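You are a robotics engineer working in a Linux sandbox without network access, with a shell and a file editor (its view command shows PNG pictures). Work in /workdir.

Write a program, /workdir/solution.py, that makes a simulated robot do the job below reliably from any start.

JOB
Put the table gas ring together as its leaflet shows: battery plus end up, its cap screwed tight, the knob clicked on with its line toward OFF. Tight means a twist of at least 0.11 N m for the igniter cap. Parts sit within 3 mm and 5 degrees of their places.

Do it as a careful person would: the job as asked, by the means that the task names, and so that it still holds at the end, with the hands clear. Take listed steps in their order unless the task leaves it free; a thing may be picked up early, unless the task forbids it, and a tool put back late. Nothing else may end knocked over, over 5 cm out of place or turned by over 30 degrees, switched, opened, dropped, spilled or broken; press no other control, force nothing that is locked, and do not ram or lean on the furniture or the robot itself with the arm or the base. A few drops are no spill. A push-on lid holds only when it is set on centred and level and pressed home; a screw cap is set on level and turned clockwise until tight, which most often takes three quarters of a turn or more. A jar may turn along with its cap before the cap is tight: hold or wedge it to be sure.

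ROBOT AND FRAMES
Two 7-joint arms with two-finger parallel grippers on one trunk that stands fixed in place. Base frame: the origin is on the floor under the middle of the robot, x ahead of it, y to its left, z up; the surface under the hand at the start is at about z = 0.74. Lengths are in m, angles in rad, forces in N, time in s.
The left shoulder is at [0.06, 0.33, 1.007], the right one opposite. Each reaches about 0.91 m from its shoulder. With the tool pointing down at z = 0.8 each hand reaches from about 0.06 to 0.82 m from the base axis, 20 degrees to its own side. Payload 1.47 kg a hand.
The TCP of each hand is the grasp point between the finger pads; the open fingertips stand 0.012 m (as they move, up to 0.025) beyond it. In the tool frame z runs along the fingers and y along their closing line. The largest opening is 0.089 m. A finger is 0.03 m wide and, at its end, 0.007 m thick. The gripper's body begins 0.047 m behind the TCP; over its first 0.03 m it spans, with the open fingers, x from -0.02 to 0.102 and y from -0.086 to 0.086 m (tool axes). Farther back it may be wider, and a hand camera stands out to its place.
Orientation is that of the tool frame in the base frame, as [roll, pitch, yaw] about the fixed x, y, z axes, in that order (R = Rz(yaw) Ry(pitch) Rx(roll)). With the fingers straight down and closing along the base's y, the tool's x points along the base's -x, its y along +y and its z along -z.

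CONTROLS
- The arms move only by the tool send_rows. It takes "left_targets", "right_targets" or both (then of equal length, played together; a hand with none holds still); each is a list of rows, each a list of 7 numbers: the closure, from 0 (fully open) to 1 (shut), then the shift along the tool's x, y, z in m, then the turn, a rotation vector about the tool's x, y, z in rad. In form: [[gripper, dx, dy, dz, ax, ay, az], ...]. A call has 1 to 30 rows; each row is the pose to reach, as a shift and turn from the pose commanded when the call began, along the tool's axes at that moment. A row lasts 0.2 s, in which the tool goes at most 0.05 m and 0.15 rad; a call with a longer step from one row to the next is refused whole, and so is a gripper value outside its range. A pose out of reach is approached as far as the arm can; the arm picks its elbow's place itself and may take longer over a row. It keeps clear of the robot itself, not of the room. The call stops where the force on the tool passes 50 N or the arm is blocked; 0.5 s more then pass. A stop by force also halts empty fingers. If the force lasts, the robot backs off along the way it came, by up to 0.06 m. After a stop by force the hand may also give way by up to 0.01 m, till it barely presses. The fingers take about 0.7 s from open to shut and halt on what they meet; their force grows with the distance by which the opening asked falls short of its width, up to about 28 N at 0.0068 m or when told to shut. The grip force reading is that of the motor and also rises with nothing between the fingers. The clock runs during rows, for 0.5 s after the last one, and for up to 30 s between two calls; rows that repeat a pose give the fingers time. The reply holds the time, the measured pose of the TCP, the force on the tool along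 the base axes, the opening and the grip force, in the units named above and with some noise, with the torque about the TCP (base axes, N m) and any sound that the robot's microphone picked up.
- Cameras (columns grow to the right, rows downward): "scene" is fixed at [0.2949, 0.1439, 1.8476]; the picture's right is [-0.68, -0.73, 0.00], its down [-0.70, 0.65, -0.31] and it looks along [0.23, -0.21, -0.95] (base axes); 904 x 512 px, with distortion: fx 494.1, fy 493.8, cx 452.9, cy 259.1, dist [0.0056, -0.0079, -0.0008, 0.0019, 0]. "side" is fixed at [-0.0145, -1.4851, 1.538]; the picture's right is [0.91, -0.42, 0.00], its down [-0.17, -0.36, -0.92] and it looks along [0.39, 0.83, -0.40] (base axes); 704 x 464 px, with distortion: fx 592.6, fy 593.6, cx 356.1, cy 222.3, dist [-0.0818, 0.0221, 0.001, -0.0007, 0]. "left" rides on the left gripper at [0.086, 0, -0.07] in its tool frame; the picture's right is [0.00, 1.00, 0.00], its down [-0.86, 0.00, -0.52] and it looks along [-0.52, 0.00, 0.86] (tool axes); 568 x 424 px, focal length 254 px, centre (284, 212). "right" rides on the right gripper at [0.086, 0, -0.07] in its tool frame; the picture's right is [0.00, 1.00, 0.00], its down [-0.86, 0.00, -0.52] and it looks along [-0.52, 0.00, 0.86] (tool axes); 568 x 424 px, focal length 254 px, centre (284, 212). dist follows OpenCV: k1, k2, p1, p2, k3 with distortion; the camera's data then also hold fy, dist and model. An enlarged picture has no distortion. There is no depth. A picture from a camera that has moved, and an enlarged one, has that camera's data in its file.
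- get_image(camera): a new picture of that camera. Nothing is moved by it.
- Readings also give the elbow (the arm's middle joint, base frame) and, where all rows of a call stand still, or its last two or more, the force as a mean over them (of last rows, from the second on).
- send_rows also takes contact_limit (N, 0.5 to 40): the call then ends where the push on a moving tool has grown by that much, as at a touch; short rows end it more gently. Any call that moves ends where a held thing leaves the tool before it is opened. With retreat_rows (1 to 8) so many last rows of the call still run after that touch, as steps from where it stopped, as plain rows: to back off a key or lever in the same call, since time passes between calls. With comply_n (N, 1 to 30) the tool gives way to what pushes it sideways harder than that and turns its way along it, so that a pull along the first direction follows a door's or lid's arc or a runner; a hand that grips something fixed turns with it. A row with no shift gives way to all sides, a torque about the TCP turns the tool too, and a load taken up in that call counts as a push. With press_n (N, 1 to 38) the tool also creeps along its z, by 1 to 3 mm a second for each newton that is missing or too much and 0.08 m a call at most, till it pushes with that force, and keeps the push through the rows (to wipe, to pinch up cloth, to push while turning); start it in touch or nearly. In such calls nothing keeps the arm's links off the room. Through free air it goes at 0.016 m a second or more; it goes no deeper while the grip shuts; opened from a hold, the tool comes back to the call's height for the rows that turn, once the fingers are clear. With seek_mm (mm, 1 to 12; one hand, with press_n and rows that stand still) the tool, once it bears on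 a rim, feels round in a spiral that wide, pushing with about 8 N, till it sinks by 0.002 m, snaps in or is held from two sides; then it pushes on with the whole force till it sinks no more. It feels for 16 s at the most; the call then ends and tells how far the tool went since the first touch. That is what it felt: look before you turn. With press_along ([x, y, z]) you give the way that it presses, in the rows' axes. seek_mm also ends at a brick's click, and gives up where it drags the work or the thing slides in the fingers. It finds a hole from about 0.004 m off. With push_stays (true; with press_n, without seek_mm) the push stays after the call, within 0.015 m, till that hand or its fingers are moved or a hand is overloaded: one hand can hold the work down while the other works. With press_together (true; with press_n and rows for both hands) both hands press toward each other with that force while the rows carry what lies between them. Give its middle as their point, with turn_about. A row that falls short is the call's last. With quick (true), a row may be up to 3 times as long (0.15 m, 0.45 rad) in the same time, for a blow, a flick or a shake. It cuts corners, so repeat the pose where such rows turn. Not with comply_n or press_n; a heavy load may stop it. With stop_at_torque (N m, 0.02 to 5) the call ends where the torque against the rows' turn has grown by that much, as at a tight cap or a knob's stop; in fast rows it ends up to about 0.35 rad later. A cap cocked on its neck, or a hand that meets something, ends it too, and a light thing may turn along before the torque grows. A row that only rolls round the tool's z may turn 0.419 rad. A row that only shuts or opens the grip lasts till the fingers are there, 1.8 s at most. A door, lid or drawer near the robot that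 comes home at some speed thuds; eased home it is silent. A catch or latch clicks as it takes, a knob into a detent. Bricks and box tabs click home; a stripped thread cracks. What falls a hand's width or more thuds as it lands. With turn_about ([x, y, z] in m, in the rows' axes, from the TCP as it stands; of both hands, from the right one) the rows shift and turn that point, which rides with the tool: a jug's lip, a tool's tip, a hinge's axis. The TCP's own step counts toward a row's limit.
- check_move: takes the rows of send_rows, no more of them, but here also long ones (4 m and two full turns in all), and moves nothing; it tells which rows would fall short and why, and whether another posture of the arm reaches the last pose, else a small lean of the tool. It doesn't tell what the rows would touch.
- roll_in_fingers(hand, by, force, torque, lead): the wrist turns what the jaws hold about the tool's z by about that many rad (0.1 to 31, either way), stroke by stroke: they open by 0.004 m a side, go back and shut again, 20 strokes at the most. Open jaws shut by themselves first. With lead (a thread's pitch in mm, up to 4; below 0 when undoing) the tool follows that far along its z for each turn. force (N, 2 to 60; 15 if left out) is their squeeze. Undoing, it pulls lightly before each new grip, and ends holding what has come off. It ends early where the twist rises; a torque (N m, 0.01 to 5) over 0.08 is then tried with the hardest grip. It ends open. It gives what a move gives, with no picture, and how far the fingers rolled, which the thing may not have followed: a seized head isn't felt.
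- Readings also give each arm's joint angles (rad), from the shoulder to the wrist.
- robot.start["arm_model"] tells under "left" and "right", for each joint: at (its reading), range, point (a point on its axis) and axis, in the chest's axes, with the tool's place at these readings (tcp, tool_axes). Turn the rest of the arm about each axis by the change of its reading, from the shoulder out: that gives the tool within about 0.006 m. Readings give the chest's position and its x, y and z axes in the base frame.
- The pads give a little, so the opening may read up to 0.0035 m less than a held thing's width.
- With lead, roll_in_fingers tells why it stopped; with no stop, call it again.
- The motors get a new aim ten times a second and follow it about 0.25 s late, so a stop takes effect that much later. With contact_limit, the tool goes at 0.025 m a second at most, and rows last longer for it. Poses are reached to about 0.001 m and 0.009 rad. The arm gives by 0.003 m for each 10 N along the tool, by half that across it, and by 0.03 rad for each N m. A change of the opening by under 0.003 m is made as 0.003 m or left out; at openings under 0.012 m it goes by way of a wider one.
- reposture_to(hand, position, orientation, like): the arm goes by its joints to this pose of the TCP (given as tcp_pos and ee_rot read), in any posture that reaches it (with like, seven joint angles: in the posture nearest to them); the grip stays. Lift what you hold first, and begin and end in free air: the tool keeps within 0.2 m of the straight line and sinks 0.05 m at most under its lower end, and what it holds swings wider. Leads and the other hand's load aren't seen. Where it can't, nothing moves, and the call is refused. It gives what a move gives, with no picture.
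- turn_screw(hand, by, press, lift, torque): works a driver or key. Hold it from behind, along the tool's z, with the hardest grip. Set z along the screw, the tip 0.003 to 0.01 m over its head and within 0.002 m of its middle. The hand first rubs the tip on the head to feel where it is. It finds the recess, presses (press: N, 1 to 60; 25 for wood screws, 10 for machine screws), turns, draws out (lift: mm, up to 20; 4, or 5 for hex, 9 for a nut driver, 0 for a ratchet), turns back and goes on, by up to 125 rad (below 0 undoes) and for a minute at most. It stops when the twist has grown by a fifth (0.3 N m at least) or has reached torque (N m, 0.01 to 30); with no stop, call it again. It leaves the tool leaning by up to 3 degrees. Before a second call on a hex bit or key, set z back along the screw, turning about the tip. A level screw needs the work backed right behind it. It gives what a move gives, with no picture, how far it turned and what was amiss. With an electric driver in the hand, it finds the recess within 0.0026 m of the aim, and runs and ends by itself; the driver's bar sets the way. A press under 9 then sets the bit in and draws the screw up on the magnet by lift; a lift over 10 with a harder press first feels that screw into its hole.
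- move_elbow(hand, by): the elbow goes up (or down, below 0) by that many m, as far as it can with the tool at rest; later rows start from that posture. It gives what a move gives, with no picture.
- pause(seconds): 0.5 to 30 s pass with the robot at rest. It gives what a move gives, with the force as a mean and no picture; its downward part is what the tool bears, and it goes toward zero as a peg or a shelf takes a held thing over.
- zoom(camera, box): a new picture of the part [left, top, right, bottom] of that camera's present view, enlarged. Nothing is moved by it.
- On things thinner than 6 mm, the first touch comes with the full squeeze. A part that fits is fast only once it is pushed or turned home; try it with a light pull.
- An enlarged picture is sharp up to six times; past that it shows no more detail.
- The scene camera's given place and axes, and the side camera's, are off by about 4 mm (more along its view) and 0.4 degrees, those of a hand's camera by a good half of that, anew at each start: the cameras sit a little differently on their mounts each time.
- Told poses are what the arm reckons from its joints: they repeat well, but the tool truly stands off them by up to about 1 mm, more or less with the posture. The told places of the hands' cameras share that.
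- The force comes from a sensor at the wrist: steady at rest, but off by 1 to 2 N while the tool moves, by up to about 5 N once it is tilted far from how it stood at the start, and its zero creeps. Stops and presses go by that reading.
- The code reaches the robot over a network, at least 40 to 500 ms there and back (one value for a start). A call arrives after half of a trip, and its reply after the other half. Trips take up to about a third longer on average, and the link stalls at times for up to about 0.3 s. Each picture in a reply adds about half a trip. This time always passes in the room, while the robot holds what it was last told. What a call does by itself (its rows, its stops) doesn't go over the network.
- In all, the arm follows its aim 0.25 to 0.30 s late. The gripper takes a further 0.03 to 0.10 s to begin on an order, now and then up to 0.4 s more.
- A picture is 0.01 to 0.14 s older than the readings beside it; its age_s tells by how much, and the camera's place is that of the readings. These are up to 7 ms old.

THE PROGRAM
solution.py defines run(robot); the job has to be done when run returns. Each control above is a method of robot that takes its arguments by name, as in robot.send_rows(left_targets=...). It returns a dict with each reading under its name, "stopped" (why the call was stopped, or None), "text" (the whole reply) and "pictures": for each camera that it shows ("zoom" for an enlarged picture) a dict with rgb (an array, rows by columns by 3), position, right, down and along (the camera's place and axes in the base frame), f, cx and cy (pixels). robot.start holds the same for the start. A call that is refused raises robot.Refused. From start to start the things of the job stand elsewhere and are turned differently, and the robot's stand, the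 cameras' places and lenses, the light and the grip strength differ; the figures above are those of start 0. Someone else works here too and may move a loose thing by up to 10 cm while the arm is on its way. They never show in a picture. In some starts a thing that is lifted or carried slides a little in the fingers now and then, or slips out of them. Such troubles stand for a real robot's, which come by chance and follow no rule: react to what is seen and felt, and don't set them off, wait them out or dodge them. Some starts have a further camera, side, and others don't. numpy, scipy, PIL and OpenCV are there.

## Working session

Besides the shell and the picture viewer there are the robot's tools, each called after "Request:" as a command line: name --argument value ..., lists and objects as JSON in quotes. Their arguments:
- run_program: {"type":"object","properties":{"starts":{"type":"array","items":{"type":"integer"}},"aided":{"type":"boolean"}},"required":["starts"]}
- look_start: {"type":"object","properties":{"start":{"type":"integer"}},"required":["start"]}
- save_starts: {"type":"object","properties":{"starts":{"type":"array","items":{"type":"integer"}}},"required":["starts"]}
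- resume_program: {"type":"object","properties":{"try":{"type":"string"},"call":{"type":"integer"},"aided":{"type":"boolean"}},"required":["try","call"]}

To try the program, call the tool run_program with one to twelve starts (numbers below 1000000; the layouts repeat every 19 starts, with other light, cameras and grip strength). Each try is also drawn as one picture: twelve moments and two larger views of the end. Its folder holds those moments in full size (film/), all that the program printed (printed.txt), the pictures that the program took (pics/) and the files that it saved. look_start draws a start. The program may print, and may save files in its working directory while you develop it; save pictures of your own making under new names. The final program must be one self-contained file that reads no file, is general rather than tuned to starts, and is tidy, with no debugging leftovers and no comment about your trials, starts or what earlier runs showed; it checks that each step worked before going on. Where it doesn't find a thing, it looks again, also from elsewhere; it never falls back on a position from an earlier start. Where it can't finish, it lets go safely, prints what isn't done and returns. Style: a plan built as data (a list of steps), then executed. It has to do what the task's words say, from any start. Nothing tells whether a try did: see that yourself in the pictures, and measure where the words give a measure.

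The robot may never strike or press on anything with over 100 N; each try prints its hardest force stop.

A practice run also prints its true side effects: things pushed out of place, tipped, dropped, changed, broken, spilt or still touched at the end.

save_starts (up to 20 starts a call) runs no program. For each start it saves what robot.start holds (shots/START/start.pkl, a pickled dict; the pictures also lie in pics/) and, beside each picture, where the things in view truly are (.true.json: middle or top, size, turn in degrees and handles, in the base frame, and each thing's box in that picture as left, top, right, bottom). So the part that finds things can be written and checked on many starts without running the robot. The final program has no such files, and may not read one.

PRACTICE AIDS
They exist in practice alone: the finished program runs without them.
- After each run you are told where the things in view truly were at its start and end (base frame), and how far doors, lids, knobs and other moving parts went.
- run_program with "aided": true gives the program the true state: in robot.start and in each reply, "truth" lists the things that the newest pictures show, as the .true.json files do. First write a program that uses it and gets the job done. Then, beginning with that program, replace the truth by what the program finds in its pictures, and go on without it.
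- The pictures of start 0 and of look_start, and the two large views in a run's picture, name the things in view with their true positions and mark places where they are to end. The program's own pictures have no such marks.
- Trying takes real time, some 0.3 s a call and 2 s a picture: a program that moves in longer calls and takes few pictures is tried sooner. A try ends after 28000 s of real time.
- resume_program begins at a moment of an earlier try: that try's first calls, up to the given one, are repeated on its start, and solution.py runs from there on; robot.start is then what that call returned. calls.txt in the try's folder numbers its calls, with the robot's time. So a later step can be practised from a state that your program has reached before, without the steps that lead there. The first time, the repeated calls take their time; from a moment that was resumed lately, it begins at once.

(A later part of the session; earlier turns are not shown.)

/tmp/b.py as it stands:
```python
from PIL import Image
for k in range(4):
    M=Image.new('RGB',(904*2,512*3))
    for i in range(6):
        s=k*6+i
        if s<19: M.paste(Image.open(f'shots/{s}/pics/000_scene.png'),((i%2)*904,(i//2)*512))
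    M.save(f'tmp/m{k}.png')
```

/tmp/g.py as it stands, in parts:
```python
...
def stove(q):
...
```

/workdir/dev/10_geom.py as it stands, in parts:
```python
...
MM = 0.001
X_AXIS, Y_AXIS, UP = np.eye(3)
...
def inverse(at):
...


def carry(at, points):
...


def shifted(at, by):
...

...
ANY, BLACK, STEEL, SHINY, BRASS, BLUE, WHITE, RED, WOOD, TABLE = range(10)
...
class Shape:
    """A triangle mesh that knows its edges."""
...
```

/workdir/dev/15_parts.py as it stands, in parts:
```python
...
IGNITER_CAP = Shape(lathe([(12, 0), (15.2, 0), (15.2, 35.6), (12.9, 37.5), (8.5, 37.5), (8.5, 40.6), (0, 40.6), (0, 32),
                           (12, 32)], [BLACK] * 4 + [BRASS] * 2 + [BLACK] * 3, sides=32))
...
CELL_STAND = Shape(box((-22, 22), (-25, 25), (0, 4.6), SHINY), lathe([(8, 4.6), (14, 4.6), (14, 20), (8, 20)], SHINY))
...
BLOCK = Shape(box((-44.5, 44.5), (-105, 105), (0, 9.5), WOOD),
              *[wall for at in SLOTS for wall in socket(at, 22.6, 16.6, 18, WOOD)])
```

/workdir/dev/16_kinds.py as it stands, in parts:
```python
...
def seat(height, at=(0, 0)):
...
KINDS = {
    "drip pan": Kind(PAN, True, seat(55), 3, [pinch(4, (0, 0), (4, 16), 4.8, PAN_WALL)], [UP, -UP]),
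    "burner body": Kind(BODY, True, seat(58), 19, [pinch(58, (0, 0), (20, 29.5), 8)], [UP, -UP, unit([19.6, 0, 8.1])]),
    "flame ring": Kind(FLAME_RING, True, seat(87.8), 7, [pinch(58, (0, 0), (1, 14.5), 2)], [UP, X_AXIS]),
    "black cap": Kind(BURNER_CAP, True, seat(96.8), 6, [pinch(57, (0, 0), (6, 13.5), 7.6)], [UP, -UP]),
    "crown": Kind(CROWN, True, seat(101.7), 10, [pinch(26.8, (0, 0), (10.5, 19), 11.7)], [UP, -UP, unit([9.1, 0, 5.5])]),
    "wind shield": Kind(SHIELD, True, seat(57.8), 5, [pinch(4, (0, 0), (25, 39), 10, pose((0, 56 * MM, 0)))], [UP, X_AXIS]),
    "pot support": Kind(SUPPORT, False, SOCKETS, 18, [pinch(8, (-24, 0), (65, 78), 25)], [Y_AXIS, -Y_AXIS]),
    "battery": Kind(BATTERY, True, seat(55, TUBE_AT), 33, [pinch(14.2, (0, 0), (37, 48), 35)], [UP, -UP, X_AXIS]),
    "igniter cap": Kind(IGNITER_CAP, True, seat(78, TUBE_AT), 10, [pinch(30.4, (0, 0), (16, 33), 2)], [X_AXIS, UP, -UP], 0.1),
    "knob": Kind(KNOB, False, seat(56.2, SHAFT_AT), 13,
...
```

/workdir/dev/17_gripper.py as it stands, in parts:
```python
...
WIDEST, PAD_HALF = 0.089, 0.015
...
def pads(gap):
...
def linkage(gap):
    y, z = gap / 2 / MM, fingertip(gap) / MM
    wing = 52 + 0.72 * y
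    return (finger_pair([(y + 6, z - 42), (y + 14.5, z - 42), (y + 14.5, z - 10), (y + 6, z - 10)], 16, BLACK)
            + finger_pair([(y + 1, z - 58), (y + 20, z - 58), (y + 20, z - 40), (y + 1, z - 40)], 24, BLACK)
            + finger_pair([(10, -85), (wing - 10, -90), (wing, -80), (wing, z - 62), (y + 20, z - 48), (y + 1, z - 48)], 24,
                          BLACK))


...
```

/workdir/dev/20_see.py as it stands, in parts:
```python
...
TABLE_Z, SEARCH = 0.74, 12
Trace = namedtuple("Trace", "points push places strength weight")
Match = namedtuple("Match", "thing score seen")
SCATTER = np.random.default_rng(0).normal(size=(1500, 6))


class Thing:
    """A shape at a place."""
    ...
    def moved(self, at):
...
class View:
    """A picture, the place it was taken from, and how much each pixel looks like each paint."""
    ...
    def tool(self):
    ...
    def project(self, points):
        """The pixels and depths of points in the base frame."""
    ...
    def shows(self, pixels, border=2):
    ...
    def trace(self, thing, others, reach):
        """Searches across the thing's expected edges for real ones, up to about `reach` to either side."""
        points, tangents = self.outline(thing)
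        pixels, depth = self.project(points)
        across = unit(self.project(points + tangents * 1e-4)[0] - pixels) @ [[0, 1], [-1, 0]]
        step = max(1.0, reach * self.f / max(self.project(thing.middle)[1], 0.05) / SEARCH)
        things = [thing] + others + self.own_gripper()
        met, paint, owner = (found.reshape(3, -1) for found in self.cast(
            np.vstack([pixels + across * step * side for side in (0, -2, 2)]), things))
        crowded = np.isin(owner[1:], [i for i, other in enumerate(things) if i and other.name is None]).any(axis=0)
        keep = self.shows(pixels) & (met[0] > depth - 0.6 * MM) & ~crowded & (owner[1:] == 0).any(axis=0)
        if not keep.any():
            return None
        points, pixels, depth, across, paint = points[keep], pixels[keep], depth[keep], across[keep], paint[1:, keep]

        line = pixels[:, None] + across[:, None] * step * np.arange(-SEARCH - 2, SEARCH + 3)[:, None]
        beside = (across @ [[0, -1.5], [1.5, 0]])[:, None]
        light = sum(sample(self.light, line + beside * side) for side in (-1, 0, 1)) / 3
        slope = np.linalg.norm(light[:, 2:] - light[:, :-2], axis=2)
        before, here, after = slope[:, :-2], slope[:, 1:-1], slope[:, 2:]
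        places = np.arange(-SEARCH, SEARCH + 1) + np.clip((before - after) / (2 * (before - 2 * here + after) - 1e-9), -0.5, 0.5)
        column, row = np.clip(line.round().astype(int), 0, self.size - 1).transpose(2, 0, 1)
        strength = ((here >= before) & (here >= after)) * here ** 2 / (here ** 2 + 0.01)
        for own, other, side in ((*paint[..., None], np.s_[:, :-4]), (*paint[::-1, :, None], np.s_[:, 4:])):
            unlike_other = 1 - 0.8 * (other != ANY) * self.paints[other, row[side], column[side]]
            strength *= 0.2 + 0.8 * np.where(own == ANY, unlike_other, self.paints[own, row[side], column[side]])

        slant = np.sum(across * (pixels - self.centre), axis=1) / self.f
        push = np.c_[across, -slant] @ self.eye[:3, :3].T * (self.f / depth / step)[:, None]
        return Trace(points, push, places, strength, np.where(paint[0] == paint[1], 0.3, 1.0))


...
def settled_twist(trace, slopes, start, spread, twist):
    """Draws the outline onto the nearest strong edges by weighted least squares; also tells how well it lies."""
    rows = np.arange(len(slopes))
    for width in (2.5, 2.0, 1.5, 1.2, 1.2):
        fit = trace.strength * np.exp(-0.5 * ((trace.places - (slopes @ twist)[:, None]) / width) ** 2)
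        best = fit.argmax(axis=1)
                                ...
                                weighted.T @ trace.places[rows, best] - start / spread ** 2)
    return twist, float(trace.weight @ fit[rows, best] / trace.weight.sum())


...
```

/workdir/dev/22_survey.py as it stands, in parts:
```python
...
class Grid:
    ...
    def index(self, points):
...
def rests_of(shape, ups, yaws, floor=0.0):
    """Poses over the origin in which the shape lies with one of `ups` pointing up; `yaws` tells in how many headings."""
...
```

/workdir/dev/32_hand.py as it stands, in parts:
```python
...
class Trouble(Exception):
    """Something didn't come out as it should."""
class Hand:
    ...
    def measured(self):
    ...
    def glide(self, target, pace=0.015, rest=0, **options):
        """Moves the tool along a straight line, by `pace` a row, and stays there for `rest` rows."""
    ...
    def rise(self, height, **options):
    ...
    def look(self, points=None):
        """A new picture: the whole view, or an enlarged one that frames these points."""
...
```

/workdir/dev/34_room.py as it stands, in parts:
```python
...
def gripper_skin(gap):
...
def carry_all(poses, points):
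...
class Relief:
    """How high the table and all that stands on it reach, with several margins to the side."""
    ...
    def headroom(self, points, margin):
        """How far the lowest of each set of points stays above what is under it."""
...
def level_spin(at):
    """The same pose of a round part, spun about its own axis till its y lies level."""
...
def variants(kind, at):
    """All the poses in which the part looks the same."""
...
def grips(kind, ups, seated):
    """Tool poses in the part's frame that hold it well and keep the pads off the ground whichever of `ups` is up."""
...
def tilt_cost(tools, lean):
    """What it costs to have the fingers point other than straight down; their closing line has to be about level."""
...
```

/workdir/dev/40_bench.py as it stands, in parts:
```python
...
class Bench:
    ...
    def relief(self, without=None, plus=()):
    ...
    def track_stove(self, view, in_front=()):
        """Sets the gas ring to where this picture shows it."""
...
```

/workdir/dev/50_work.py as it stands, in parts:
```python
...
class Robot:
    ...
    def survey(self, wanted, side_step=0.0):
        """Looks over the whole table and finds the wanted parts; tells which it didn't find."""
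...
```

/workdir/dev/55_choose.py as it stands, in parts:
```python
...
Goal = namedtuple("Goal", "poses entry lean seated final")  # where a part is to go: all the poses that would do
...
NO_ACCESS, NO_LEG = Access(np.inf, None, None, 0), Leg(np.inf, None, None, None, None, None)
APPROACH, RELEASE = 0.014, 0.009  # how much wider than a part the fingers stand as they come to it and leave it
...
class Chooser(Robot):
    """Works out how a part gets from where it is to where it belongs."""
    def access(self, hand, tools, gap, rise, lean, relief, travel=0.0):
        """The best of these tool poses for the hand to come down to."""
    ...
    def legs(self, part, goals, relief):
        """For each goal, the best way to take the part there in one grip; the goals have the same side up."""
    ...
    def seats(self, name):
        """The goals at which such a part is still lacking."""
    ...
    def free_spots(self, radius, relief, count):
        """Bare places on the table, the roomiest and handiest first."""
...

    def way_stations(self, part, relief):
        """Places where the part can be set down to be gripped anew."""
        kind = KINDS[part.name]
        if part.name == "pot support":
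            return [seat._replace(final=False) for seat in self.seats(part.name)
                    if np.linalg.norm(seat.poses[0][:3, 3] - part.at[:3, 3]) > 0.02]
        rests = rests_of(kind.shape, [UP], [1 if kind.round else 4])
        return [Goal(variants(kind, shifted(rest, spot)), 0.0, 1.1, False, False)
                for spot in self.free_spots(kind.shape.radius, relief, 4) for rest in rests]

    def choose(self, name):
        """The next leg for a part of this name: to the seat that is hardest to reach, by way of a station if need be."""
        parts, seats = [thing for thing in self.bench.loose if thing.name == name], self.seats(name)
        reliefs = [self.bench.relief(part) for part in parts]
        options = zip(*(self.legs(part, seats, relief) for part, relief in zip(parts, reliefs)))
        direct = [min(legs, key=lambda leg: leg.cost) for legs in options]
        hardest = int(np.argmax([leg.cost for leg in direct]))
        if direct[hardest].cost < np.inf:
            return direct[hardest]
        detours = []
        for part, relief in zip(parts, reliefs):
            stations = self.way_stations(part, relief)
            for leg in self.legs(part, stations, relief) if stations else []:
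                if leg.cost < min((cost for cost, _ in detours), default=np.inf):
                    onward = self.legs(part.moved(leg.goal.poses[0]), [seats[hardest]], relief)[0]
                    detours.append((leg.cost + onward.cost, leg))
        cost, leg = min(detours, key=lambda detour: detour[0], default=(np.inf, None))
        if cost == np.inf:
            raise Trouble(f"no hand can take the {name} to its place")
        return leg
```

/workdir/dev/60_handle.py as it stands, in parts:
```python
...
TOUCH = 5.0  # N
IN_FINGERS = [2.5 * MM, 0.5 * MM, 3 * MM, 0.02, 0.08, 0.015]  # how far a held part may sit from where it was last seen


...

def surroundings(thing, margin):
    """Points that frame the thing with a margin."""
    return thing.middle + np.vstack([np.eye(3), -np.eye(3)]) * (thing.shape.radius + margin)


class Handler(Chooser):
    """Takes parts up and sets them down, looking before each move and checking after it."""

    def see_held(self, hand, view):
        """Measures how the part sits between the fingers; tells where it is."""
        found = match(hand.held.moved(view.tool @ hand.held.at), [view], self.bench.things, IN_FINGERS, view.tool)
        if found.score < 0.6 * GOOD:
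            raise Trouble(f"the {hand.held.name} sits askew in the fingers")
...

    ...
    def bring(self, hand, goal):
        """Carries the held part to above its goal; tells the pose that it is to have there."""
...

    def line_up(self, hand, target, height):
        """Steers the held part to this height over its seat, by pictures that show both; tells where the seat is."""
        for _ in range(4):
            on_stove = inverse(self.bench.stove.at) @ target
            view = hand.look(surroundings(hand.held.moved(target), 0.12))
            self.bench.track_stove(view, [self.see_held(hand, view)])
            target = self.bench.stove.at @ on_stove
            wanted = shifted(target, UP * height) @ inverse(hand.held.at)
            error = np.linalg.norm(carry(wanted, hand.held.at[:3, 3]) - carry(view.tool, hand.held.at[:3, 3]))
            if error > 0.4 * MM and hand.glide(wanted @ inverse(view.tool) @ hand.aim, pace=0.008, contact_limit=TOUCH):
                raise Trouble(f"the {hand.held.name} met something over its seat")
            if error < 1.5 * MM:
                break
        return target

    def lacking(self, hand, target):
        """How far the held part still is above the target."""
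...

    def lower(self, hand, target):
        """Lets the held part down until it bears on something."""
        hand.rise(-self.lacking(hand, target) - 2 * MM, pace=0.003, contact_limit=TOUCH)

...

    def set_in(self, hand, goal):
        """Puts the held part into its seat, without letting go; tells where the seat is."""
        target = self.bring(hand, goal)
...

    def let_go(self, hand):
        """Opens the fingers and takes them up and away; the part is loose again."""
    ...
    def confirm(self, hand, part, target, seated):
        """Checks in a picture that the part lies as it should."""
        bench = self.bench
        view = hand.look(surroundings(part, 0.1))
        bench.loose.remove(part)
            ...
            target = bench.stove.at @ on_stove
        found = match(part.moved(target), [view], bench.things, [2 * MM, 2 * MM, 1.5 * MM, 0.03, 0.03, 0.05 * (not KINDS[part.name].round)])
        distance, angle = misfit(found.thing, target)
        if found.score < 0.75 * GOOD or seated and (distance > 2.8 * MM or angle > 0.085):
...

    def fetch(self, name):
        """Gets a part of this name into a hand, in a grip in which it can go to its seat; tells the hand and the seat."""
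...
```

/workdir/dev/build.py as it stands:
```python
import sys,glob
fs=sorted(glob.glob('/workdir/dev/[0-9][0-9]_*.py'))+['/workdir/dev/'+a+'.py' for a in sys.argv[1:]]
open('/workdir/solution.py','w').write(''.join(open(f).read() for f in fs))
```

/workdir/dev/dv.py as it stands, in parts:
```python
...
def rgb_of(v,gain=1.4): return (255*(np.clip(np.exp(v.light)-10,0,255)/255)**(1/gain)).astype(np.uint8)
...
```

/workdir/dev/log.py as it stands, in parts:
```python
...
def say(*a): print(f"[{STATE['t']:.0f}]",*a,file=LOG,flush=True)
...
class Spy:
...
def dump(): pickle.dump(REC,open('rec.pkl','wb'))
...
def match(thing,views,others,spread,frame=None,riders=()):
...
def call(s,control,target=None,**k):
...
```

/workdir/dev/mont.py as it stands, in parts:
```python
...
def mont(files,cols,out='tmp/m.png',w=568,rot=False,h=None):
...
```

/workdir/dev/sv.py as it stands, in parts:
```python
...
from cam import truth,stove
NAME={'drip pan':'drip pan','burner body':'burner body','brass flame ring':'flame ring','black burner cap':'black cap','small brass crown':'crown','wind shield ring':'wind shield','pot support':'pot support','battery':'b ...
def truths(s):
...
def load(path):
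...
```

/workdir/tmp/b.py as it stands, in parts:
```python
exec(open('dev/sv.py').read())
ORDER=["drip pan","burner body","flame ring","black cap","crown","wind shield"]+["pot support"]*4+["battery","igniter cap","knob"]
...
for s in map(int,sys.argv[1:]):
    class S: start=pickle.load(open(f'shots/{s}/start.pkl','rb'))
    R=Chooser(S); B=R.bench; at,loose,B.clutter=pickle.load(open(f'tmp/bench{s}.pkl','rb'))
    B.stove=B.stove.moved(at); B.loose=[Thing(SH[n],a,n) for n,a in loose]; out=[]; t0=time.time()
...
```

View /workdir/tmp/m.png

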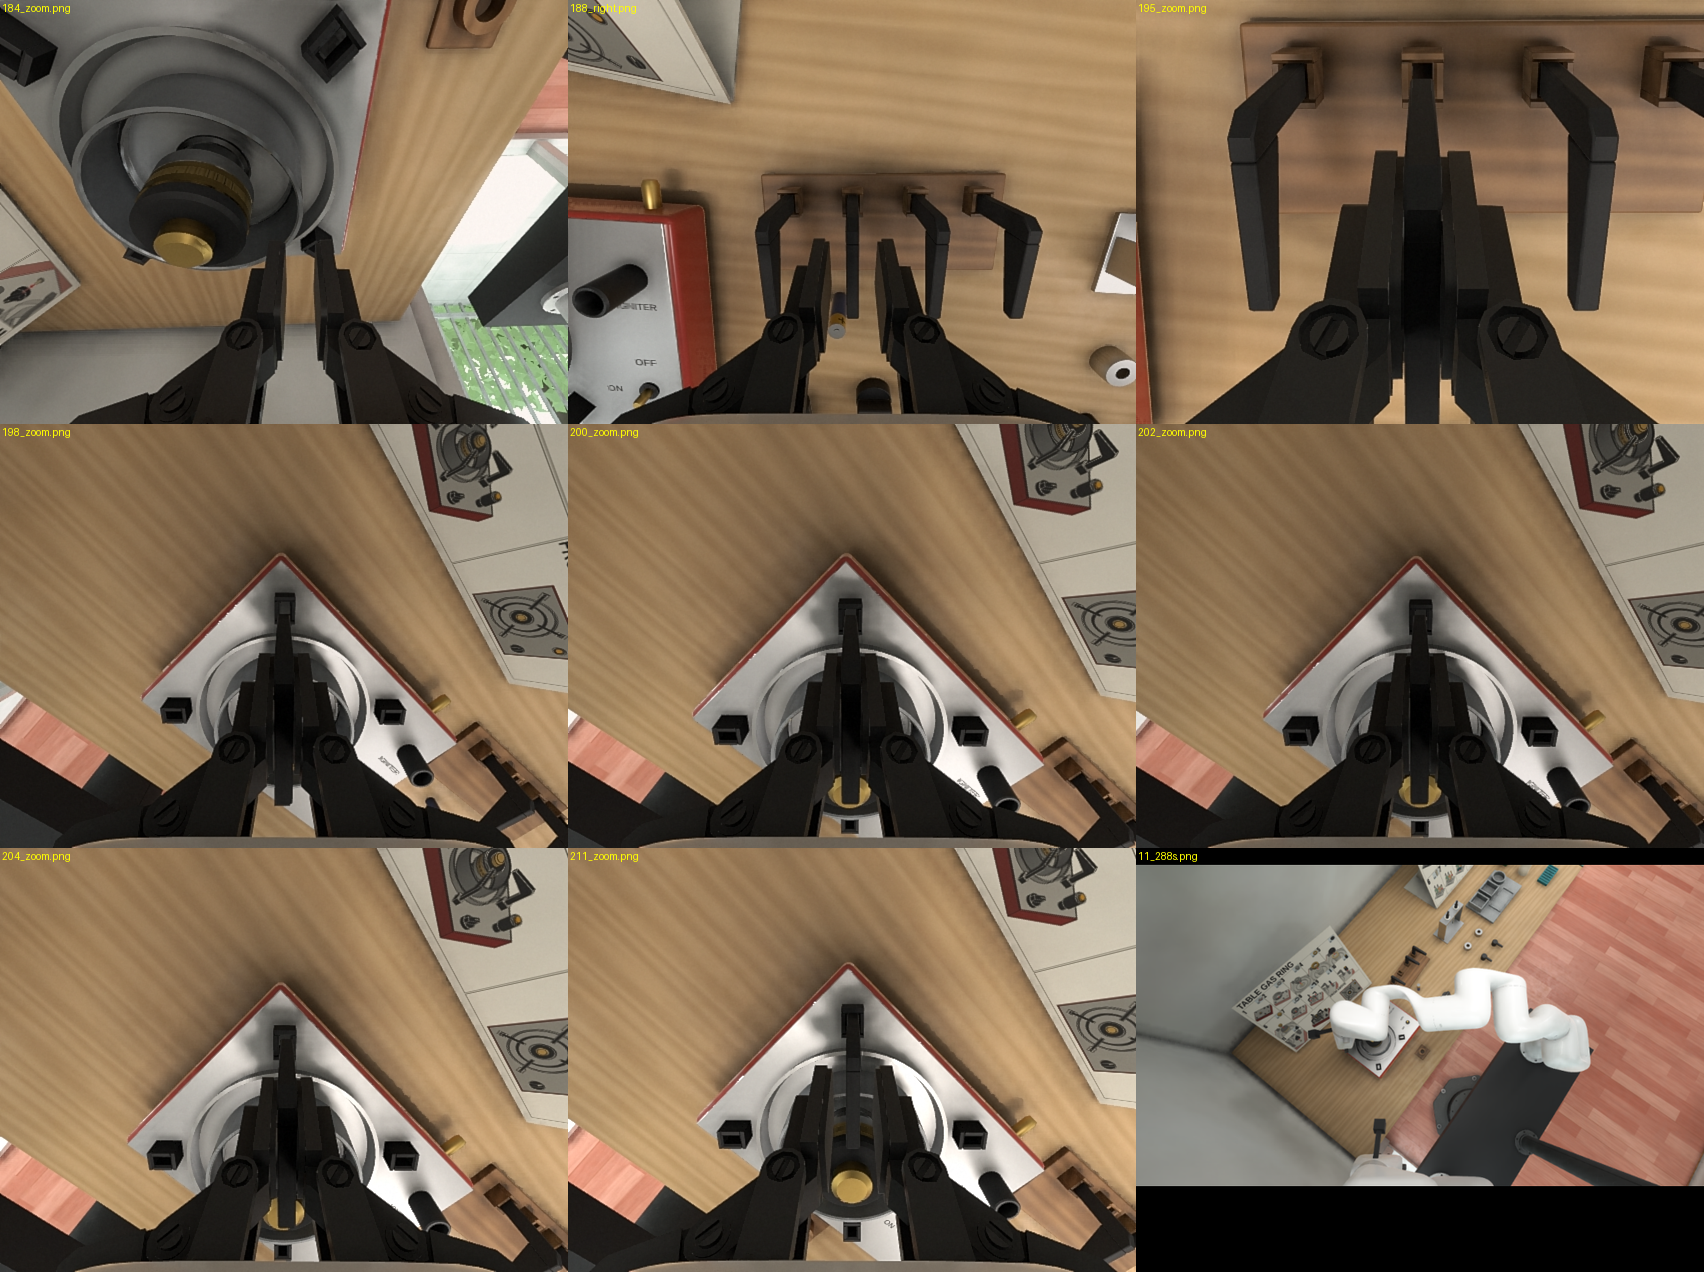

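```bash
cd /workdir && python3 - <<'E'
s=open('dev/20_see.py').read()
s=s.replace('"points push places strength weight")','"points push swell places strength weight")')
s=s.replace("SCATTER = np.random.default_rng(0).normal(size=(1500, 6))","SCATTER = np.random.default_rng(0).normal(size=(1500, 6))\nSWELL = 0.2 * MM  # by so much a thing's outline may seem to stand off all round")
s=s.replace('''        keep = self.shows(pixels) & (met[0] > depth - 0.6 * MM) & ~crowded & (owner[1:] == 0).any(axis=0)
''','''        outward = (owner[1] == 0).astype(int) - (owner[2] == 0)
        blends = (outward != 0) & (paint[1] == BLACK) & (paint[2] == BLACK)
        keep = self.shows(pixels) & (met[0] > depth - 0.6 * MM) & ~crowded & ~blends & (owner[1:] == 0).any(axis=0)
''')
s=s.replace('''        push = np.c_[across, -slant] @ self.eye[:3, :3].T * (self.f / depth / step)[:, None]
        return Trace(points, push, places, strength, np.where(paint[0] == paint[1], 0.3, 1.0))
''','''        scale = self.f / depth / step
        push = np.c_[across, -slant] @ self.eye[:3, :3].T * scale[:, None]
        weight = np.where(paint[0] == paint[1], 0.3, 1.0)
        rarity = 1 / ((across @ across.T) ** 8 @ weight)  # the few edges that run another way tell the most
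        weight *= np.minimum(rarity * weight.sum() / (rarity @ weight), 4)
        return Trace(points, push, outward[keep] * scale, places, strength, weight)
''')
s=s.replace('''    rows = np.arange(len(slopes))
    for width in (2.5''','''    rows, slopes = np.arange(len(slopes)), np.c_[slopes, trace.swell]
    start, spread, twist = np.r_[start, 0], np.r_[spread, SWELL], np.r_[twist, 0]
    for width in (2.5''').replace("    return twist, float(trace.weight @ fit","    return twist[:6], float(trace.weight @ fit")
open('dev/20_see.py','w').write(s)
s=open('dev/16_kinds.py').read()
for a,b in (("seat(55), 3","seat(55.4), 4"),("seat(58), 19","seat(60.5), 17"),("seat(87.8)","seat(90.4)"),("seat(96.8)","seat(99.5)"),("seat(101.7)","seat(104.5)"),("seat(57.8)","seat(58.4)")): s=s.replace(a,b)
open('dev/16_kinds.py','w').write(s)
E
cat > tmp/c.py <<'E'
exec(open('dev/sv.py').read())
SH={n:k.shape for n,k in KINDS.items()}; SH.update({'block':BLOCK,'cell stand':CELL_STAND})
for s in (11,13):
    class S: start=pickle.load(open(f'shots/{s}/start.pkl','rb'))
    R=Chooser(S); B=R.bench; at,loose,B.clutter=pickle.load(open(f'tmp/bench{s}.pkl','rb'))
    B.stove=B.stove.moved(at); B.loose=[Thing(SH[n],a,n) for n,a in loose if n in('igniter cap','knob','block','cell stand')]
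    for n,k in KINDS.items():
        if n not in('igniter cap','knob'): B.fitted+=[Thing(SH[n],at@x,n) for x in k.seats]
    n='igniter cap'; k=KINDS[n]; part=[t for t in B.loose if t.name==n][0]; rel=B.relief(part); print(s,part.middle-at[:3,3],part.at[:3,2],at[:3,3])
    st=R.way_stations(part,rel); print([g.poses[0][:3,3] for g in st])
    src=variants(k,part.at)
    for g in grips(k,[src[0][2,:3],UP],False):
        T=src@g.tool; tc=tilt_cost(T,1.1)
        if tc.min()<9 and tilt_cost(st[0].poses@g.tool,1.1).min()<9:
            T=T[tc<9]; print(g.tool[:3,2].round(2),g.tool[:3,0].round(2),'head',(rel.headroom(carry_all(T,gripper_skin(g.width+APPROACH)),2)*1000).round(),[round(R.access(h,T,g.width+APPROACH,.08,1.1,rel).cost,1) for h in R.hands],[round(R.access(h,x.poses@g.tool,g.width+RELEASE,.035,1.1,rel).cost,1) for h in R.hands for x in st[:2]])
    print('seat',[round(R.access(h,R.seats(n)[0].poses@g.tool,g.width+RELEASE,.045,.1,rel).cost,1) for h in R.hands for g in grips(k,[UP],True) if g.tool[2,2]<-.99])
    n='knob'; k=KINDS[n]; B.fitted.append(Thing(IGNITER_CAP,at@KINDS['igniter cap'].seats[0],'igniter cap')); rel=B.relief()
    for g in grips(k,[UP],True):
        if g.tool[2,2]<-.9: 
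            P=carry_all(R.seats(n)[0].poses@g.tool,gripper_skin(g.width+RELEASE))[0]; h=P[:,2]-rel.maps[2][rel.GRID.index(P)]
            print(g.width,g.tool[:3,2].round(2),g.tool[:3,0].round(2),round(g.cost,2),round(h.min()*1000,1),(gripper_skin(g.width+RELEASE)[h.argmin()]*1000).round())
E
python3 tmp/c.py
```

```text
11 [0.069 0.143 0.015] [0.915 0.403 0.   ] [0.629 0.142 0.74 ]
[array([ 0.464, -0.03 ,  0.74 ]), array([ 0.488, -0.222,  0.74 ]), array([0.464, 0.152, 0.74 ]), array([0.488, 0.322, 0.74 ])]
[ 0.87  0.   -0.5 ] [-0.5   0.   -0.87] head [  -6.    1. -162.] [np.float64(inf), np.float64(inf)] [inf, inf, inf, inf]
[ 0.87  0.   -0.5 ] [0.5  0.   0.87] head [  -6.  -52. -244.] [inf, inf] [np.float64(2.1), np.float64(2.2), np.float64(2.1), np.float64(2.3)]
[ 0.71  0.   -0.71] [-0.71  0.   -0.71] head [-176. -194. -217.] [inf, inf] [np.float64(1.4), np.float64(1.4), np.float64(1.4), np.float64(1.4)]
[ 0.71  0.   -0.71] [0.71 0.   0.71] head [-176. -196. -217.] [inf, inf] [np.float64(1.4), np.float64(1.4), np.float64(1.4), np.float64(1.4)]
[ 0.5   0.   -0.87] [-0.87  0.   -0.5 ] head [-223. -240. -255.] [inf, inf] [np.float64(0.8), np.float64(0.8), np.float64(0.8), np.float64(0.8)]
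[ 0.5   0.   -0.87] [0.87 0.   0.5 ] head [-312. -240. -255.] [inf, inf] [np.float64(0.8), np.float64(0.8), np.float64(0.8), np.float64(0.8)]
[-0.5   0.   -0.87] [-0.87  0.    0.5 ] head [-230. -244. -301.] [inf, inf] [np.float64(0.8), np.float64(0.8), np.float64(0.8), np.float64(0.8)]
[-0.5   0.   -0.87] [ 0.87  0.   -0.5 ] head [-229. -244. -217.] [inf, inf] [np.float64(0.8), np.float64(0.8), np.float64(0.8), np.float64(0.8)]
[-0.71  0.   -0.71] [-0.71  0.    0.71] head [-189. -208. -165.] [inf, inf] [np.float64(1.4), np.float64(1.4), np.float64(1.4), np.float64(1.4)]
[-0.71  0.   -0.71] [ 0.71  0.   -0.71] head [-189. -206. -167.] [inf, inf] [inf, inf, inf, inf]
[-0.87  0.   -0.5 ] [-0.5   0.    0.87] head [ -48. -234.   -4.] [inf, inf] [np.float64(2.1), np.float64(2.2), np.float64(2.1), np.float64(2.4)]
[-0.87  0.   -0.5 ] [ 0.5   0.   -0.87] head [  3. -16.  -4.] [np.float64(inf), np.float64(inf)] [inf, inf, inf, inf]
seat [np.float64(0.6), np.float64(0.6), np.float64(1.0), np.float64(1.0)]
0.012 [ 0.26  0.   -0.97] [-0.97  0.   -0.26] 1.06 0.6 [  4.  60. -37.]
0.012 [ 0.26  0.   -0.97] [0.97 0.   0.26] 1.06 -1.7 [ -8. -55. -35.]
0.012 [ 0.  0. -1.] [-1.  0. -0.] 0.29 -0.4 [ 12.  60. -37.]
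0.012 [ 0.  0. -1.] [1. 0. 0.] 0.29 -0.4 [-12. -60. -37.]
0.012 [-0.26  0.   -0.97] [-0.97  0.    0.26] 1.06 17.8 [-15.  11.  25.]
0.012 [-0.26  0.   -0.97] [ 0.97  0.   -0.26] 1.06 17.5 [ 95.  -3. -62.]
0.0376 [ 0.    0.26 -0.97] [-0.   -0.97 -0.26] 2.33 4.3 [15. 24. 23.]
0.0376 [ 0.    0.26 -0.97] [-0.    0.97  0.26] 2.33 4.3 [-15. -24.  23.]
0.0376 [ 0.  0. -1.] [-0. -1. -0.] 2.06 4.5 [-1. 29. 23.]
0.0376 [ 0.  0. -1.] [-0.  1.  0.] 2.06 4.5 [  5. -24.  23.]
0.0376 [-0.   -0.26 -0.97] [-0.   -0.97  0.26] 2.33 4.3 [-15.  30.  23.]
0.0376 [-0.   -0.26 -0.97] [-0.    0.97 -0.26] 2.33 -15.8 [101.  15. -62.]
13 [-0.206  0.172  0.015] [-0.023  1.    -0.   ] [0.48 0.14 0.74]
[array([ 0.424, -0.236,  0.74 ]), array([ 0.454, -0.08 ,  0.74 ]), array([0.45, 0.33, 0.74]), array([ 0.324, -0.064,  0.74 ])]
[ 0.87  0.   -0.5 ] [-0.5   0.   -0.87] head [-5.  2. -5.] [np.float64(inf), np.float64(inf)] [inf, inf, inf, inf]
[ 0.87  0.   -0.5 ] [0.5  0.   0.87] head [-5.  2. -5.] [np.float64(inf), np.float64(inf)] [np.float64(2.2), np.float64(2.7), np.float64(2.8), np.float64(2.2)]
[ 0.71  0.   -0.71] [-0.71  0.   -0.71] head [-9. -2. -9.] [inf, inf] [np.float64(1.4), np.float64(1.6), np.float64(1.4), np.float64(1.4)]
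[ 0.71  0.   -0.71] [0.71 0.   0.71] head [-12.  -8. -12.] [inf, inf] [np.float64(1.4), np.float64(1.4), np.float64(1.4), np.float64(1.4)]
[ 0.5   0.   -0.87] [-0.87  0.   -0.5 ] head [-10.  -3. -10.] [inf, inf] [np.float64(0.8), np.float64(0.8), np.float64(0.8), np.float64(0.8)]
[ 0.5   0.   -0.87] [0.87 0.   0.5 ] head [-44. -43. -44.] [inf, inf] [np.float64(0.8), np.float64(0.8), np.float64(0.8), np.float64(0.8)]
[-0.5   0.   -0.87] [-0.87  0.    0.5 ] head [-37. -39. -39.] [inf, inf] [np.float64(0.8), np.float64(0.8), np.float64(0.8), np.float64(0.8)]
[-0.5   0.   -0.87] [ 0.87  0.   -0.5 ] head [ 3. -4. -4.] [np.float64(inf), np.float64(inf)] [np.float64(0.8), np.float64(0.8), np.float64(0.8), np.float64(0.8)]
[-0.71  0.   -0.71] [-0.71  0.    0.71] head [-4. -7. -7.] [inf, inf] [np.float64(1.4), np.float64(1.4), np.float64(1.5), np.float64(1.4)]
[-0.71  0.   -0.71] [ 0.71  0.   -0.71] head [ 3. -4. -4.] [np.float64(inf), np.float64(inf)] [inf, inf, inf, inf]
[-0.87  0.   -0.5 ] [-0.5   0.    0.87] head [ 3. -4. -4.] [np.float64(inf), np.float64(inf)] [np.float64(2.2), np.float64(2.3), np.float64(2.9), np.float64(2.3)]
[-0.87  0.   -0.5 ] [ 0.5   0.   -0.87] head [ 3. -4. -4.] [np.float64(inf), np.float64(inf)] [inf, inf, inf, inf]
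seat [np.float64(0.3), np.float64(0.3), np.float64(0.3), np.float64(0.3)]
0.012 [ 0.26  0.   -0.97] [-0.97  0.   -0.26] 1.06 -0.5 [  3.  53. -34.]
0.012 [ 0.26  0.   -0.97] [0.97 0.   0.26] 1.06 -1.1 [ -8. -55. -35.]
0.012 [ 0.  0. -1.] [-1.  0. -0.] 0.29 -0.4 [ 12.  60. -37.]
0.012 [ 0.  0. -1.] [1. 0. 0.] 0.29 -0.4 [-12. -60. -37.]
0.012 [-0.26  0.   -0.97] [-0.97  0.    0.26] 1.06 17.8 [-15. -18.  25.]
0.012 [-0.26  0.   -0.97] [ 0.97  0.   -0.26] 1.06 17.5 [ 95.  -3. -62.]
0.0376 [ 0.    0.26 -0.97] [-0.   -0.97 -0.26] 2.33 4.3 [ 15. -30.  23.]
0.0376 [ 0.    0.26 -0.97] [-0.    0.97  0.26] 2.33 4.3 [-15.  30.  23.]
0.0376 [ 0.  0. -1.] [-0. -1. -0.] 2.06 4.5 [ 13. -28.  23.]
0.0376 [ 0.  0. -1.] [-0.  1.  0.] 2.06 4.5 [  5. -24.  23.]
0.0376 [-0.   -0.26 -0.97] [-0.   -0.97  0.26] 2.33 4.3 [-15.  24.  23.]
0.0376 [-0.   -0.26 -0.97] [-0.    0.97 -0.26] 2.33 -15.7 [101.  15. -62.]
```

```bash
cd /workdir && cat > tmp/c.py <<'E'
exec(open('dev/rv.py').read())
ims=[]
for f,gap in (('188_right',.022),('184_zoom',.0127)):
    p=json.load(open(f'runs/009_start2/pics/{f}.json')); p['rgb']=cv2.imread(f'runs/009_start2/pics/{f}.png')[...,::-1].copy()
    class S: start=pickle.load(open('runs/009_start2/survey.pkl','rb'))['start']
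    h=Hand(S,'right',S.start); v=View(p,h.tone,h.mount,gap); im=rgb_of(v,2.2); g=Thing(Shape(*pads(gap),*linkage(gap)),v.tool)
    for e in g.shape.edges:
        u,d=v.project(carry(g.at,g.shape.points[e]))
        if (d>.01).all(): cv2.line(im,tuple(u[0].astype(int)),tuple(u[1].astype(int)),(0,255,0),1)
    ims.append(im)
at,loose,cl=pickle.load(open(f'tmp/bench13.pkl','rb'))
h=Relief(cl,[Thing(SH[n],a,n) for n,a in loose],1).maps[2]-TABLE_Z; ims.append(cv2.applyColorMap(np.clip(np.sqrt(h/.28)*255,0,255).astype(np.uint8),cv2.COLORMAP_TURBO)[::-1,::-1,::-1][200:450,100:450].copy())
mont(ims,3,w=568)
E
python3 tmp/c.py
```

```text
(no output)
```

View /workdir/tmp/m.png

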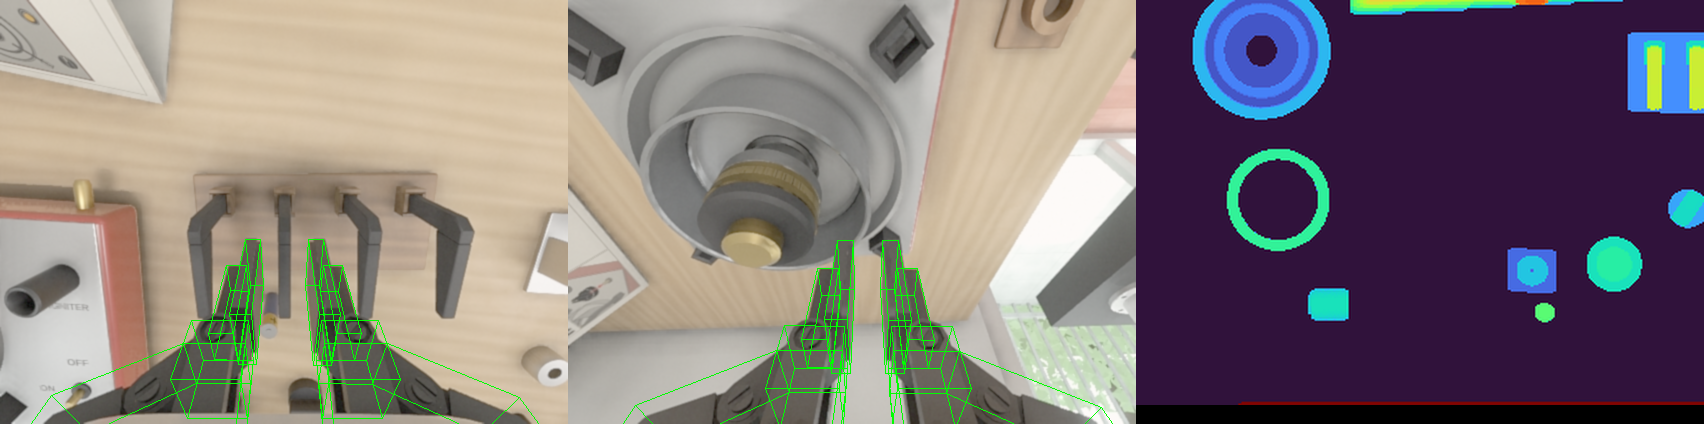

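```bash
cd /workdir && python3 - <<'E'
s=open('dev/17_gripper.py').read()
s=s.replace("(wing, z - 62)","(wing, z - 65)")
open('dev/17_gripper.py','w').write(s)
s=open('dev/55_choose.py').read()
a=s.index('    def way_stations')
s=s[:a]+'''    def way_stations(self, part, relief):
        """Places where the part can be set down to be gripped anew, in groups that have the same side up."""
        kind = KINDS[part.name]
        if part.name == "pot support":
            yield [seat._replace(final=False) for seat in self.seats(part.name)
                   if np.linalg.norm(seat.poses[0][:3, 3] - part.at[:3, 3]) > 0.02]
            return
        spots = self.free_spots(kind.shape.radius, relief, 4)
        for up in [UP] + [up for up in kind.ups if abs(up[2]) < 0.9]:
            rests = rests_of(kind.shape, [up], [1 if kind.round and up[2] == 1 else 8])
            yield [Goal(level_spin(shifted(rest, spot))[None] if up[2] < 1 else variants(kind, shifted(rest, spot)), 0.0, 1.1, False, False)
                   for spot in spots[:max(2, 4 // len(rests))] for rest in rests]

    def detour(self, part, seat, relief, stops):
        """The first leg, at the cost of all, of a way to the seat with so many stops."""
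        if stops == 0:
            return self.legs(part, [seat], relief)[0]
        best = NO_LEG
        for stations in self.way_stations(part, relief):
            for leg in sorted(self.legs(part, stations, relief) if stations else [], key=lambda leg: leg.cost):
                if leg.cost + 3 * (stops - 1) < best.cost:
                    cost = leg.cost + self.detour(part.moved(leg.goal.poses[0]), seat, relief, stops - 1).cost
                    best = min(best, leg._replace(cost=cost), key=lambda leg: leg.cost)
            if best.cost < np.inf or stops == 1:
                break
        return best

    def choose(self, name):
        """The next leg for a part of this name: to the seat that is hardest to reach, by way of stations if need be."""
        parts, seats = [thing for thing in self.bench.loose if thing.name == name], self.seats(name)
        reliefs = [self.bench.relief(part) for part in parts]
        options = zip(*(self.legs(part, seats, relief) for part, relief in zip(parts, reliefs)))
        seat, leg = max(zip(seats, (min(legs, key=lambda leg: leg.cost) for legs in options)), key=lambda pair: pair[1].cost)
        for stops in (1, 2):
            if leg.cost == np.inf:
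                leg = min((self.detour(part, seat, relief, stops) for part, relief in zip(parts, reliefs)), key=lambda leg: leg.cost)
        if leg.cost == np.inf:
            raise Trouble(f"no hand can take the {name} to its place")
        return leg
'''
open('dev/55_choose.py','w').write(s)

s=open('dev/60_handle.py').read()
s=s.replace('''IN_FINGERS = [2.5 * MM, 0.5 * MM, 3 * MM, 0.02, 0.08, 0.015]  # how far a held part may sit from where it was last seen
''','''# How far a held part may sit from where it was last seen: as it was gripped, and after it has slid.
AS_GRIPPED = np.array([0.5 * MM, 0.4 * MM, 0.5 * MM, 0.008, 0.008, 0.006])
SLID = np.array([4 * MM, 0.5 * MM, 5 * MM, 0.02, 0.12, 0.015])
''')
a=s.index('def surroundings'); b=s.index('class Handler')
s=s[:a]+'''def surroundings(thing, margin):
    """Points that frame the thing with a margin."""
    return np.vstack([carry(thing.at, thing.shape.points), thing.middle + np.vstack([np.eye(3), -np.eye(3)]) * margin])


def near_or_far(thing, view, others, near, far, frame=None):
    """The match close to where the thing is expected, unless one farther off is clearly better."""
    close, wide = (match(thing, [view], others, spread, frame) for spread in (near, far))
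    return wide if wide.score > 1.15 * close.score + 0.02 else close


'''+s[b:]
s=s.replace("found = match(hand.held.moved(view.tool @ hand.held.at), [view], self.bench.things, IN_FINGERS, view.tool)","found = near_or_far(hand.held.moved(view.tool @ hand.held.at), view, self.bench.things, AS_GRIPPED, SLID, view.tool)")
a=s.index('    def line_up'); b=s.index('    def lacking')
s=s[:a]+'''    def line_up(self, hand, target, height):
        """Steers the held part to this height over its seat, by pictures that show both; tells where the seat is."""
        for _ in range(4):
            on_stove = inverse(self.bench.stove.at) @ target
            view = hand.look(surroundings(hand.held.moved(hand.aim @ hand.held.at), 0.1))
            self.bench.track_stove(view, [self.see_held(hand, view)])
            target = self.bench.stove.at @ on_stove
            wanted = shifted(target, UP * height) @ inverse(hand.held.at)
            change = np.linalg.norm(carry(wanted, hand.held.at[:3, 3]) - carry(hand.aim, hand.held.at[:3, 3]))
            if change < 1.5 * MM:
                break
            if hand.glide(wanted, pace=0.008, contact_limit=TOUCH):
                raise Trouble(f"the {hand.held.name} met something over its seat")
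        return target

'''+s[b:]
s=s.replace('''        hand.rise(-self.lacking(hand, target) - 2 * MM, pace=0.003, contact_limit=TOUCH)''','''        hand.glide(shifted(target, UP * -2.5 * MM) @ inverse(hand.held.at), pace=0.003, contact_limit=TOUCH)''')
s=s.replace("view = hand.look(surroundings(part, 0.1))","view = hand.look(surroundings(part, 0.11))")
s=s.replace('''        found = match(part.moved(target), [view], bench.things, [2 * MM, 2 * MM, 1.5 * MM, 0.03, 0.03, 0.05 * (not KINDS[part.name].round)])
''','''        spread = np.array([3 * MM, 3 * MM, 3 * MM, 0.06, 0.06, 0.06 * (not KINDS[part.name].round)])
        found = near_or_far(part.moved(target), view, bench.things, spread / 5, spread)
''')
s=s.replace('''    def set_in(self, hand, goal):
        """Puts the held part into its seat, without letting go; tells where the seat is."""''','''    def set_in(self, hand, goal):
        """Puts the held part into its seat, without letting go; tells where the seat is."""''')
s+='''
    def screw_on(self, name):
        hand, goal = self.fetch(name)
        target = self.line_up(hand, self.bring(hand, goal), 0.035)
        self.lower(hand, target)
        self.lacking(hand, target)
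        hand.glide(hand.aim, rest=4, press_n=8)
        hand.aim = hand.measured()
        self.lacking(hand, target)
        part, hand.held = hand.held.moved(hand.measured() @ hand.held.at), None
        for _ in range(2):
            hand.call("roll_in_fingers", hand=hand.side, by=12, force=20, torque=0.2, lead=2)
            hand.look(surroundings(part, 0.03))
        hand.closure = 1 - hand.gap / WIDEST
        hand.rise(0.05, pace=0.01)
        self.confirm(hand, self.bench.loose.append(part) or part, target, True)

    def press_on(self, name):
        hand, goal = self.fetch(name)
        target = self.line_up(hand, self.bring(hand, goal), goal.entry + 6 * MM)
        self.lower(hand, target)
        self.lacking(hand, target)
        for force in (12, 25, 37):
            hand.glide(hand.aim, rest=6, press_n=force)
            hand.aim = hand.measured()
            self.lacking(hand, target)
        hand.rise(0.004, pace=0.001, contact_limit=4)
        self.confirm(hand, self.let_go(hand), target, True)
'''
open('dev/60_handle.py','w').write(s)
E
python3 tmp/b.py 0 2 4 & python3 tmp/b.py 11 13 16; wait
```

```text
0 14 drip pa l 1.4(0.8,0.3) 10/11; burner  r 0.1(0.1,0.1) 0/0; flame r r 1.0(0.6,0.2) 0/0; black c r 1.3(1.0,0.3) 0/0; crown r 3.6(1.3,1.6) 30/30; wind sh l 1.9(0.1,0.7) 0/0; pot sup r 1.8(0.2,0.6) 17/15; pot sup r 1.3(0.2,0.7) 18/15; pot sup r 0.6(0.3,0.1) 2/0; pot sup r 0.4(0.3,0.1) 2/0; battery r 0.6(0.2,0.4) 0/0; igniter* l 5.2(0.2,3.8) 60/30; igniter r 0.4(0.1,0.0) 0/0; knob l 1.5(0.3,0.1) 0/0
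2 15 drip pa l 1.4(0.8,0.3) 10/10; burner  r 0.5(0.1,0.5) 0/0; flame r r 1.2(0.6,0.3) 0/0; black c r 1.8(1.0,0.8) 0/0; crown r 1.1(0.8,0.2) 0/0; wind sh r 2.2(0.1,0.7) 15/15; pot sup r 1.2(0.2,0.7) 18/15; pot sup r 0.7(0.3,0.1) 2/0; pot sup r 0.4(0.3,0.1) 2/0; pot sup r 0.4(0.3,0.1) 3/0; battery r 0.3(0.2,0.0) 0/0; igniter* r 3.7(0.0,0.9) 30/60; igniter r 0.5(0.1,0.1) 0/0; knob r 1.9(0.3,0.5) 0/0
4 13 drip pa l 1.4(0.8,0.3) 10/10; burner  l 0.1(0.1,0.0) 0/0; flame r r 1.1(0.6,0.2) 0/0; black c r 1.4(1.0,0.4) 0/0; crown r 2.0(1.2,0.5) 15/15; wind sh l 2.3(0.1,1.1) 0/0; pot sup r 0.6(0.3,0.3) 3/0; pot sup r 0.5(0.3,0.1) 3/0; pot sup r 0.4(0.3,0.1) 2/0; pot sup r 0.4(0.3,0.1) 3/0; battery r 0.3(0.2,0.1) 0/0; igniter* r 4.0(0.0,1.2) 30/60; igniter l 0.5(0.1,0.1) 0/0; knob r 2.0(0.3,0.5) 0/0
11 70 drip pa l 1.3(0.8,0.3) 10/10; burner  r 4.2(0.0,2.7) 45/45; flame r r 2.0(0.8,0.4) 15/15; black c r 2.2(1.4,0.4) 15/15; crown l 0.9(0.8,0.0) 0/0; wind sh l 1.5(0.1,0.3) 0/0; pot sup l 1.2(0.2,0.6) 17/15; pot sup l 2.2(0.2,1.1) 33/30; pot sup r 3.1(0.2,1.5) 33/30; pot sup r 1.0(0.3,0.7) 3/0; battery l 1.2(0.2,0.3) 0/0; igniter* l 4.5(0.0,0.7) 15/0; igniter* l 3.8(0.0,0.8) 30/60; igniter l 0.7(0.1,0.1) 0/0; knob l 1.4(0.3,0.1) 0/0
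13 38 drip pa l 2.0(0.8,0.9) 10/10; burner  l 0.3(0.1,0.2) 0/0; flame r r 1.7(0.6,0.8) 0/0; black c r 2.3(1.0,1.2) 0/0; crown r 0.9(0.8,0.1) 0/0; wind sh l 1.7(0.1,0.5) 0/0; pot sup r 0.4(0.3,0.1) 2/0; pot sup l 0.3(0.3,0.1) 3/0; pot sup l 1.1(0.2,0.6) 17/15; pot sup r 0.7(0.3,0.5) 3/0; battery r 0.5(0.2,0.3) 0/0; igniter* l 4.6(0.0,1.0) 15/0; igniter* r 3.6(0.0,0.9) 30/60; igniter l 0.4(0.1,0.0) 0/0; knob l 1.5(0.3,0.1) 0/0
16 15 drip pa l 1.3(0.8,0.3) 10/10; burner  l 0.5(0.1,0.5) 0/0; flame r r 3.3(0.9,1.3) 30/30; black c l 1.0(1.0,0.0) 0/0; crown r 3.4(1.3,1.4) 30/30; wind sh l 1.3(0.1,0.2) 0/0; pot sup l 1.1(0.2,0.5) 17/15; pot sup l 1.3(0.2,0.8) 17/15; pot sup l 2.3(0.2,1.1) 32/30; pot sup r 0.6(0.3,0.3) 3/0; battery l 0.6(0.2,0.4) 0/0; igniter* l 3.6(0.0,1.0) 30/60; igniter l 0.4(0.1,0.0) 0/0; knob r 1.7(0.3,0.3) 0/0
```

```bash
cd /workdir && cat > dev/t2.py <<'E'
def run(robot):
    spy=Spy(robot); R=Handler(spy); t=time.time()
    order=["drip pan","burner body","flame ring","black cap","crown","wind shield"]+["pot support"]*4+["battery","igniter cap","knob"]
    miss=R.survey(list(KINDS)+['pot support']*3)
    pickle.dump(dict(pics=spy.pics,start=robot.start),open('survey.pkl','wb'))
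    try:
        for n in order:
            try: {'igniter cap':R.screw_on,'knob':R.press_on}.get(n,R.fit)(n)
            except Trouble as e:
                print('TROUBLE',e); say('TROUBLE',e)
                if 'lie as' not in str(e): break
                R.bench.fitted.append(R.bench.loose.pop())
    finally: dump()
    print('missing',miss,n,'t',STATE['t'],round(time.time()-t))
E
python3 dev/build.py log t2 && python3 -c "import solution"
```

```text
(no output)
```

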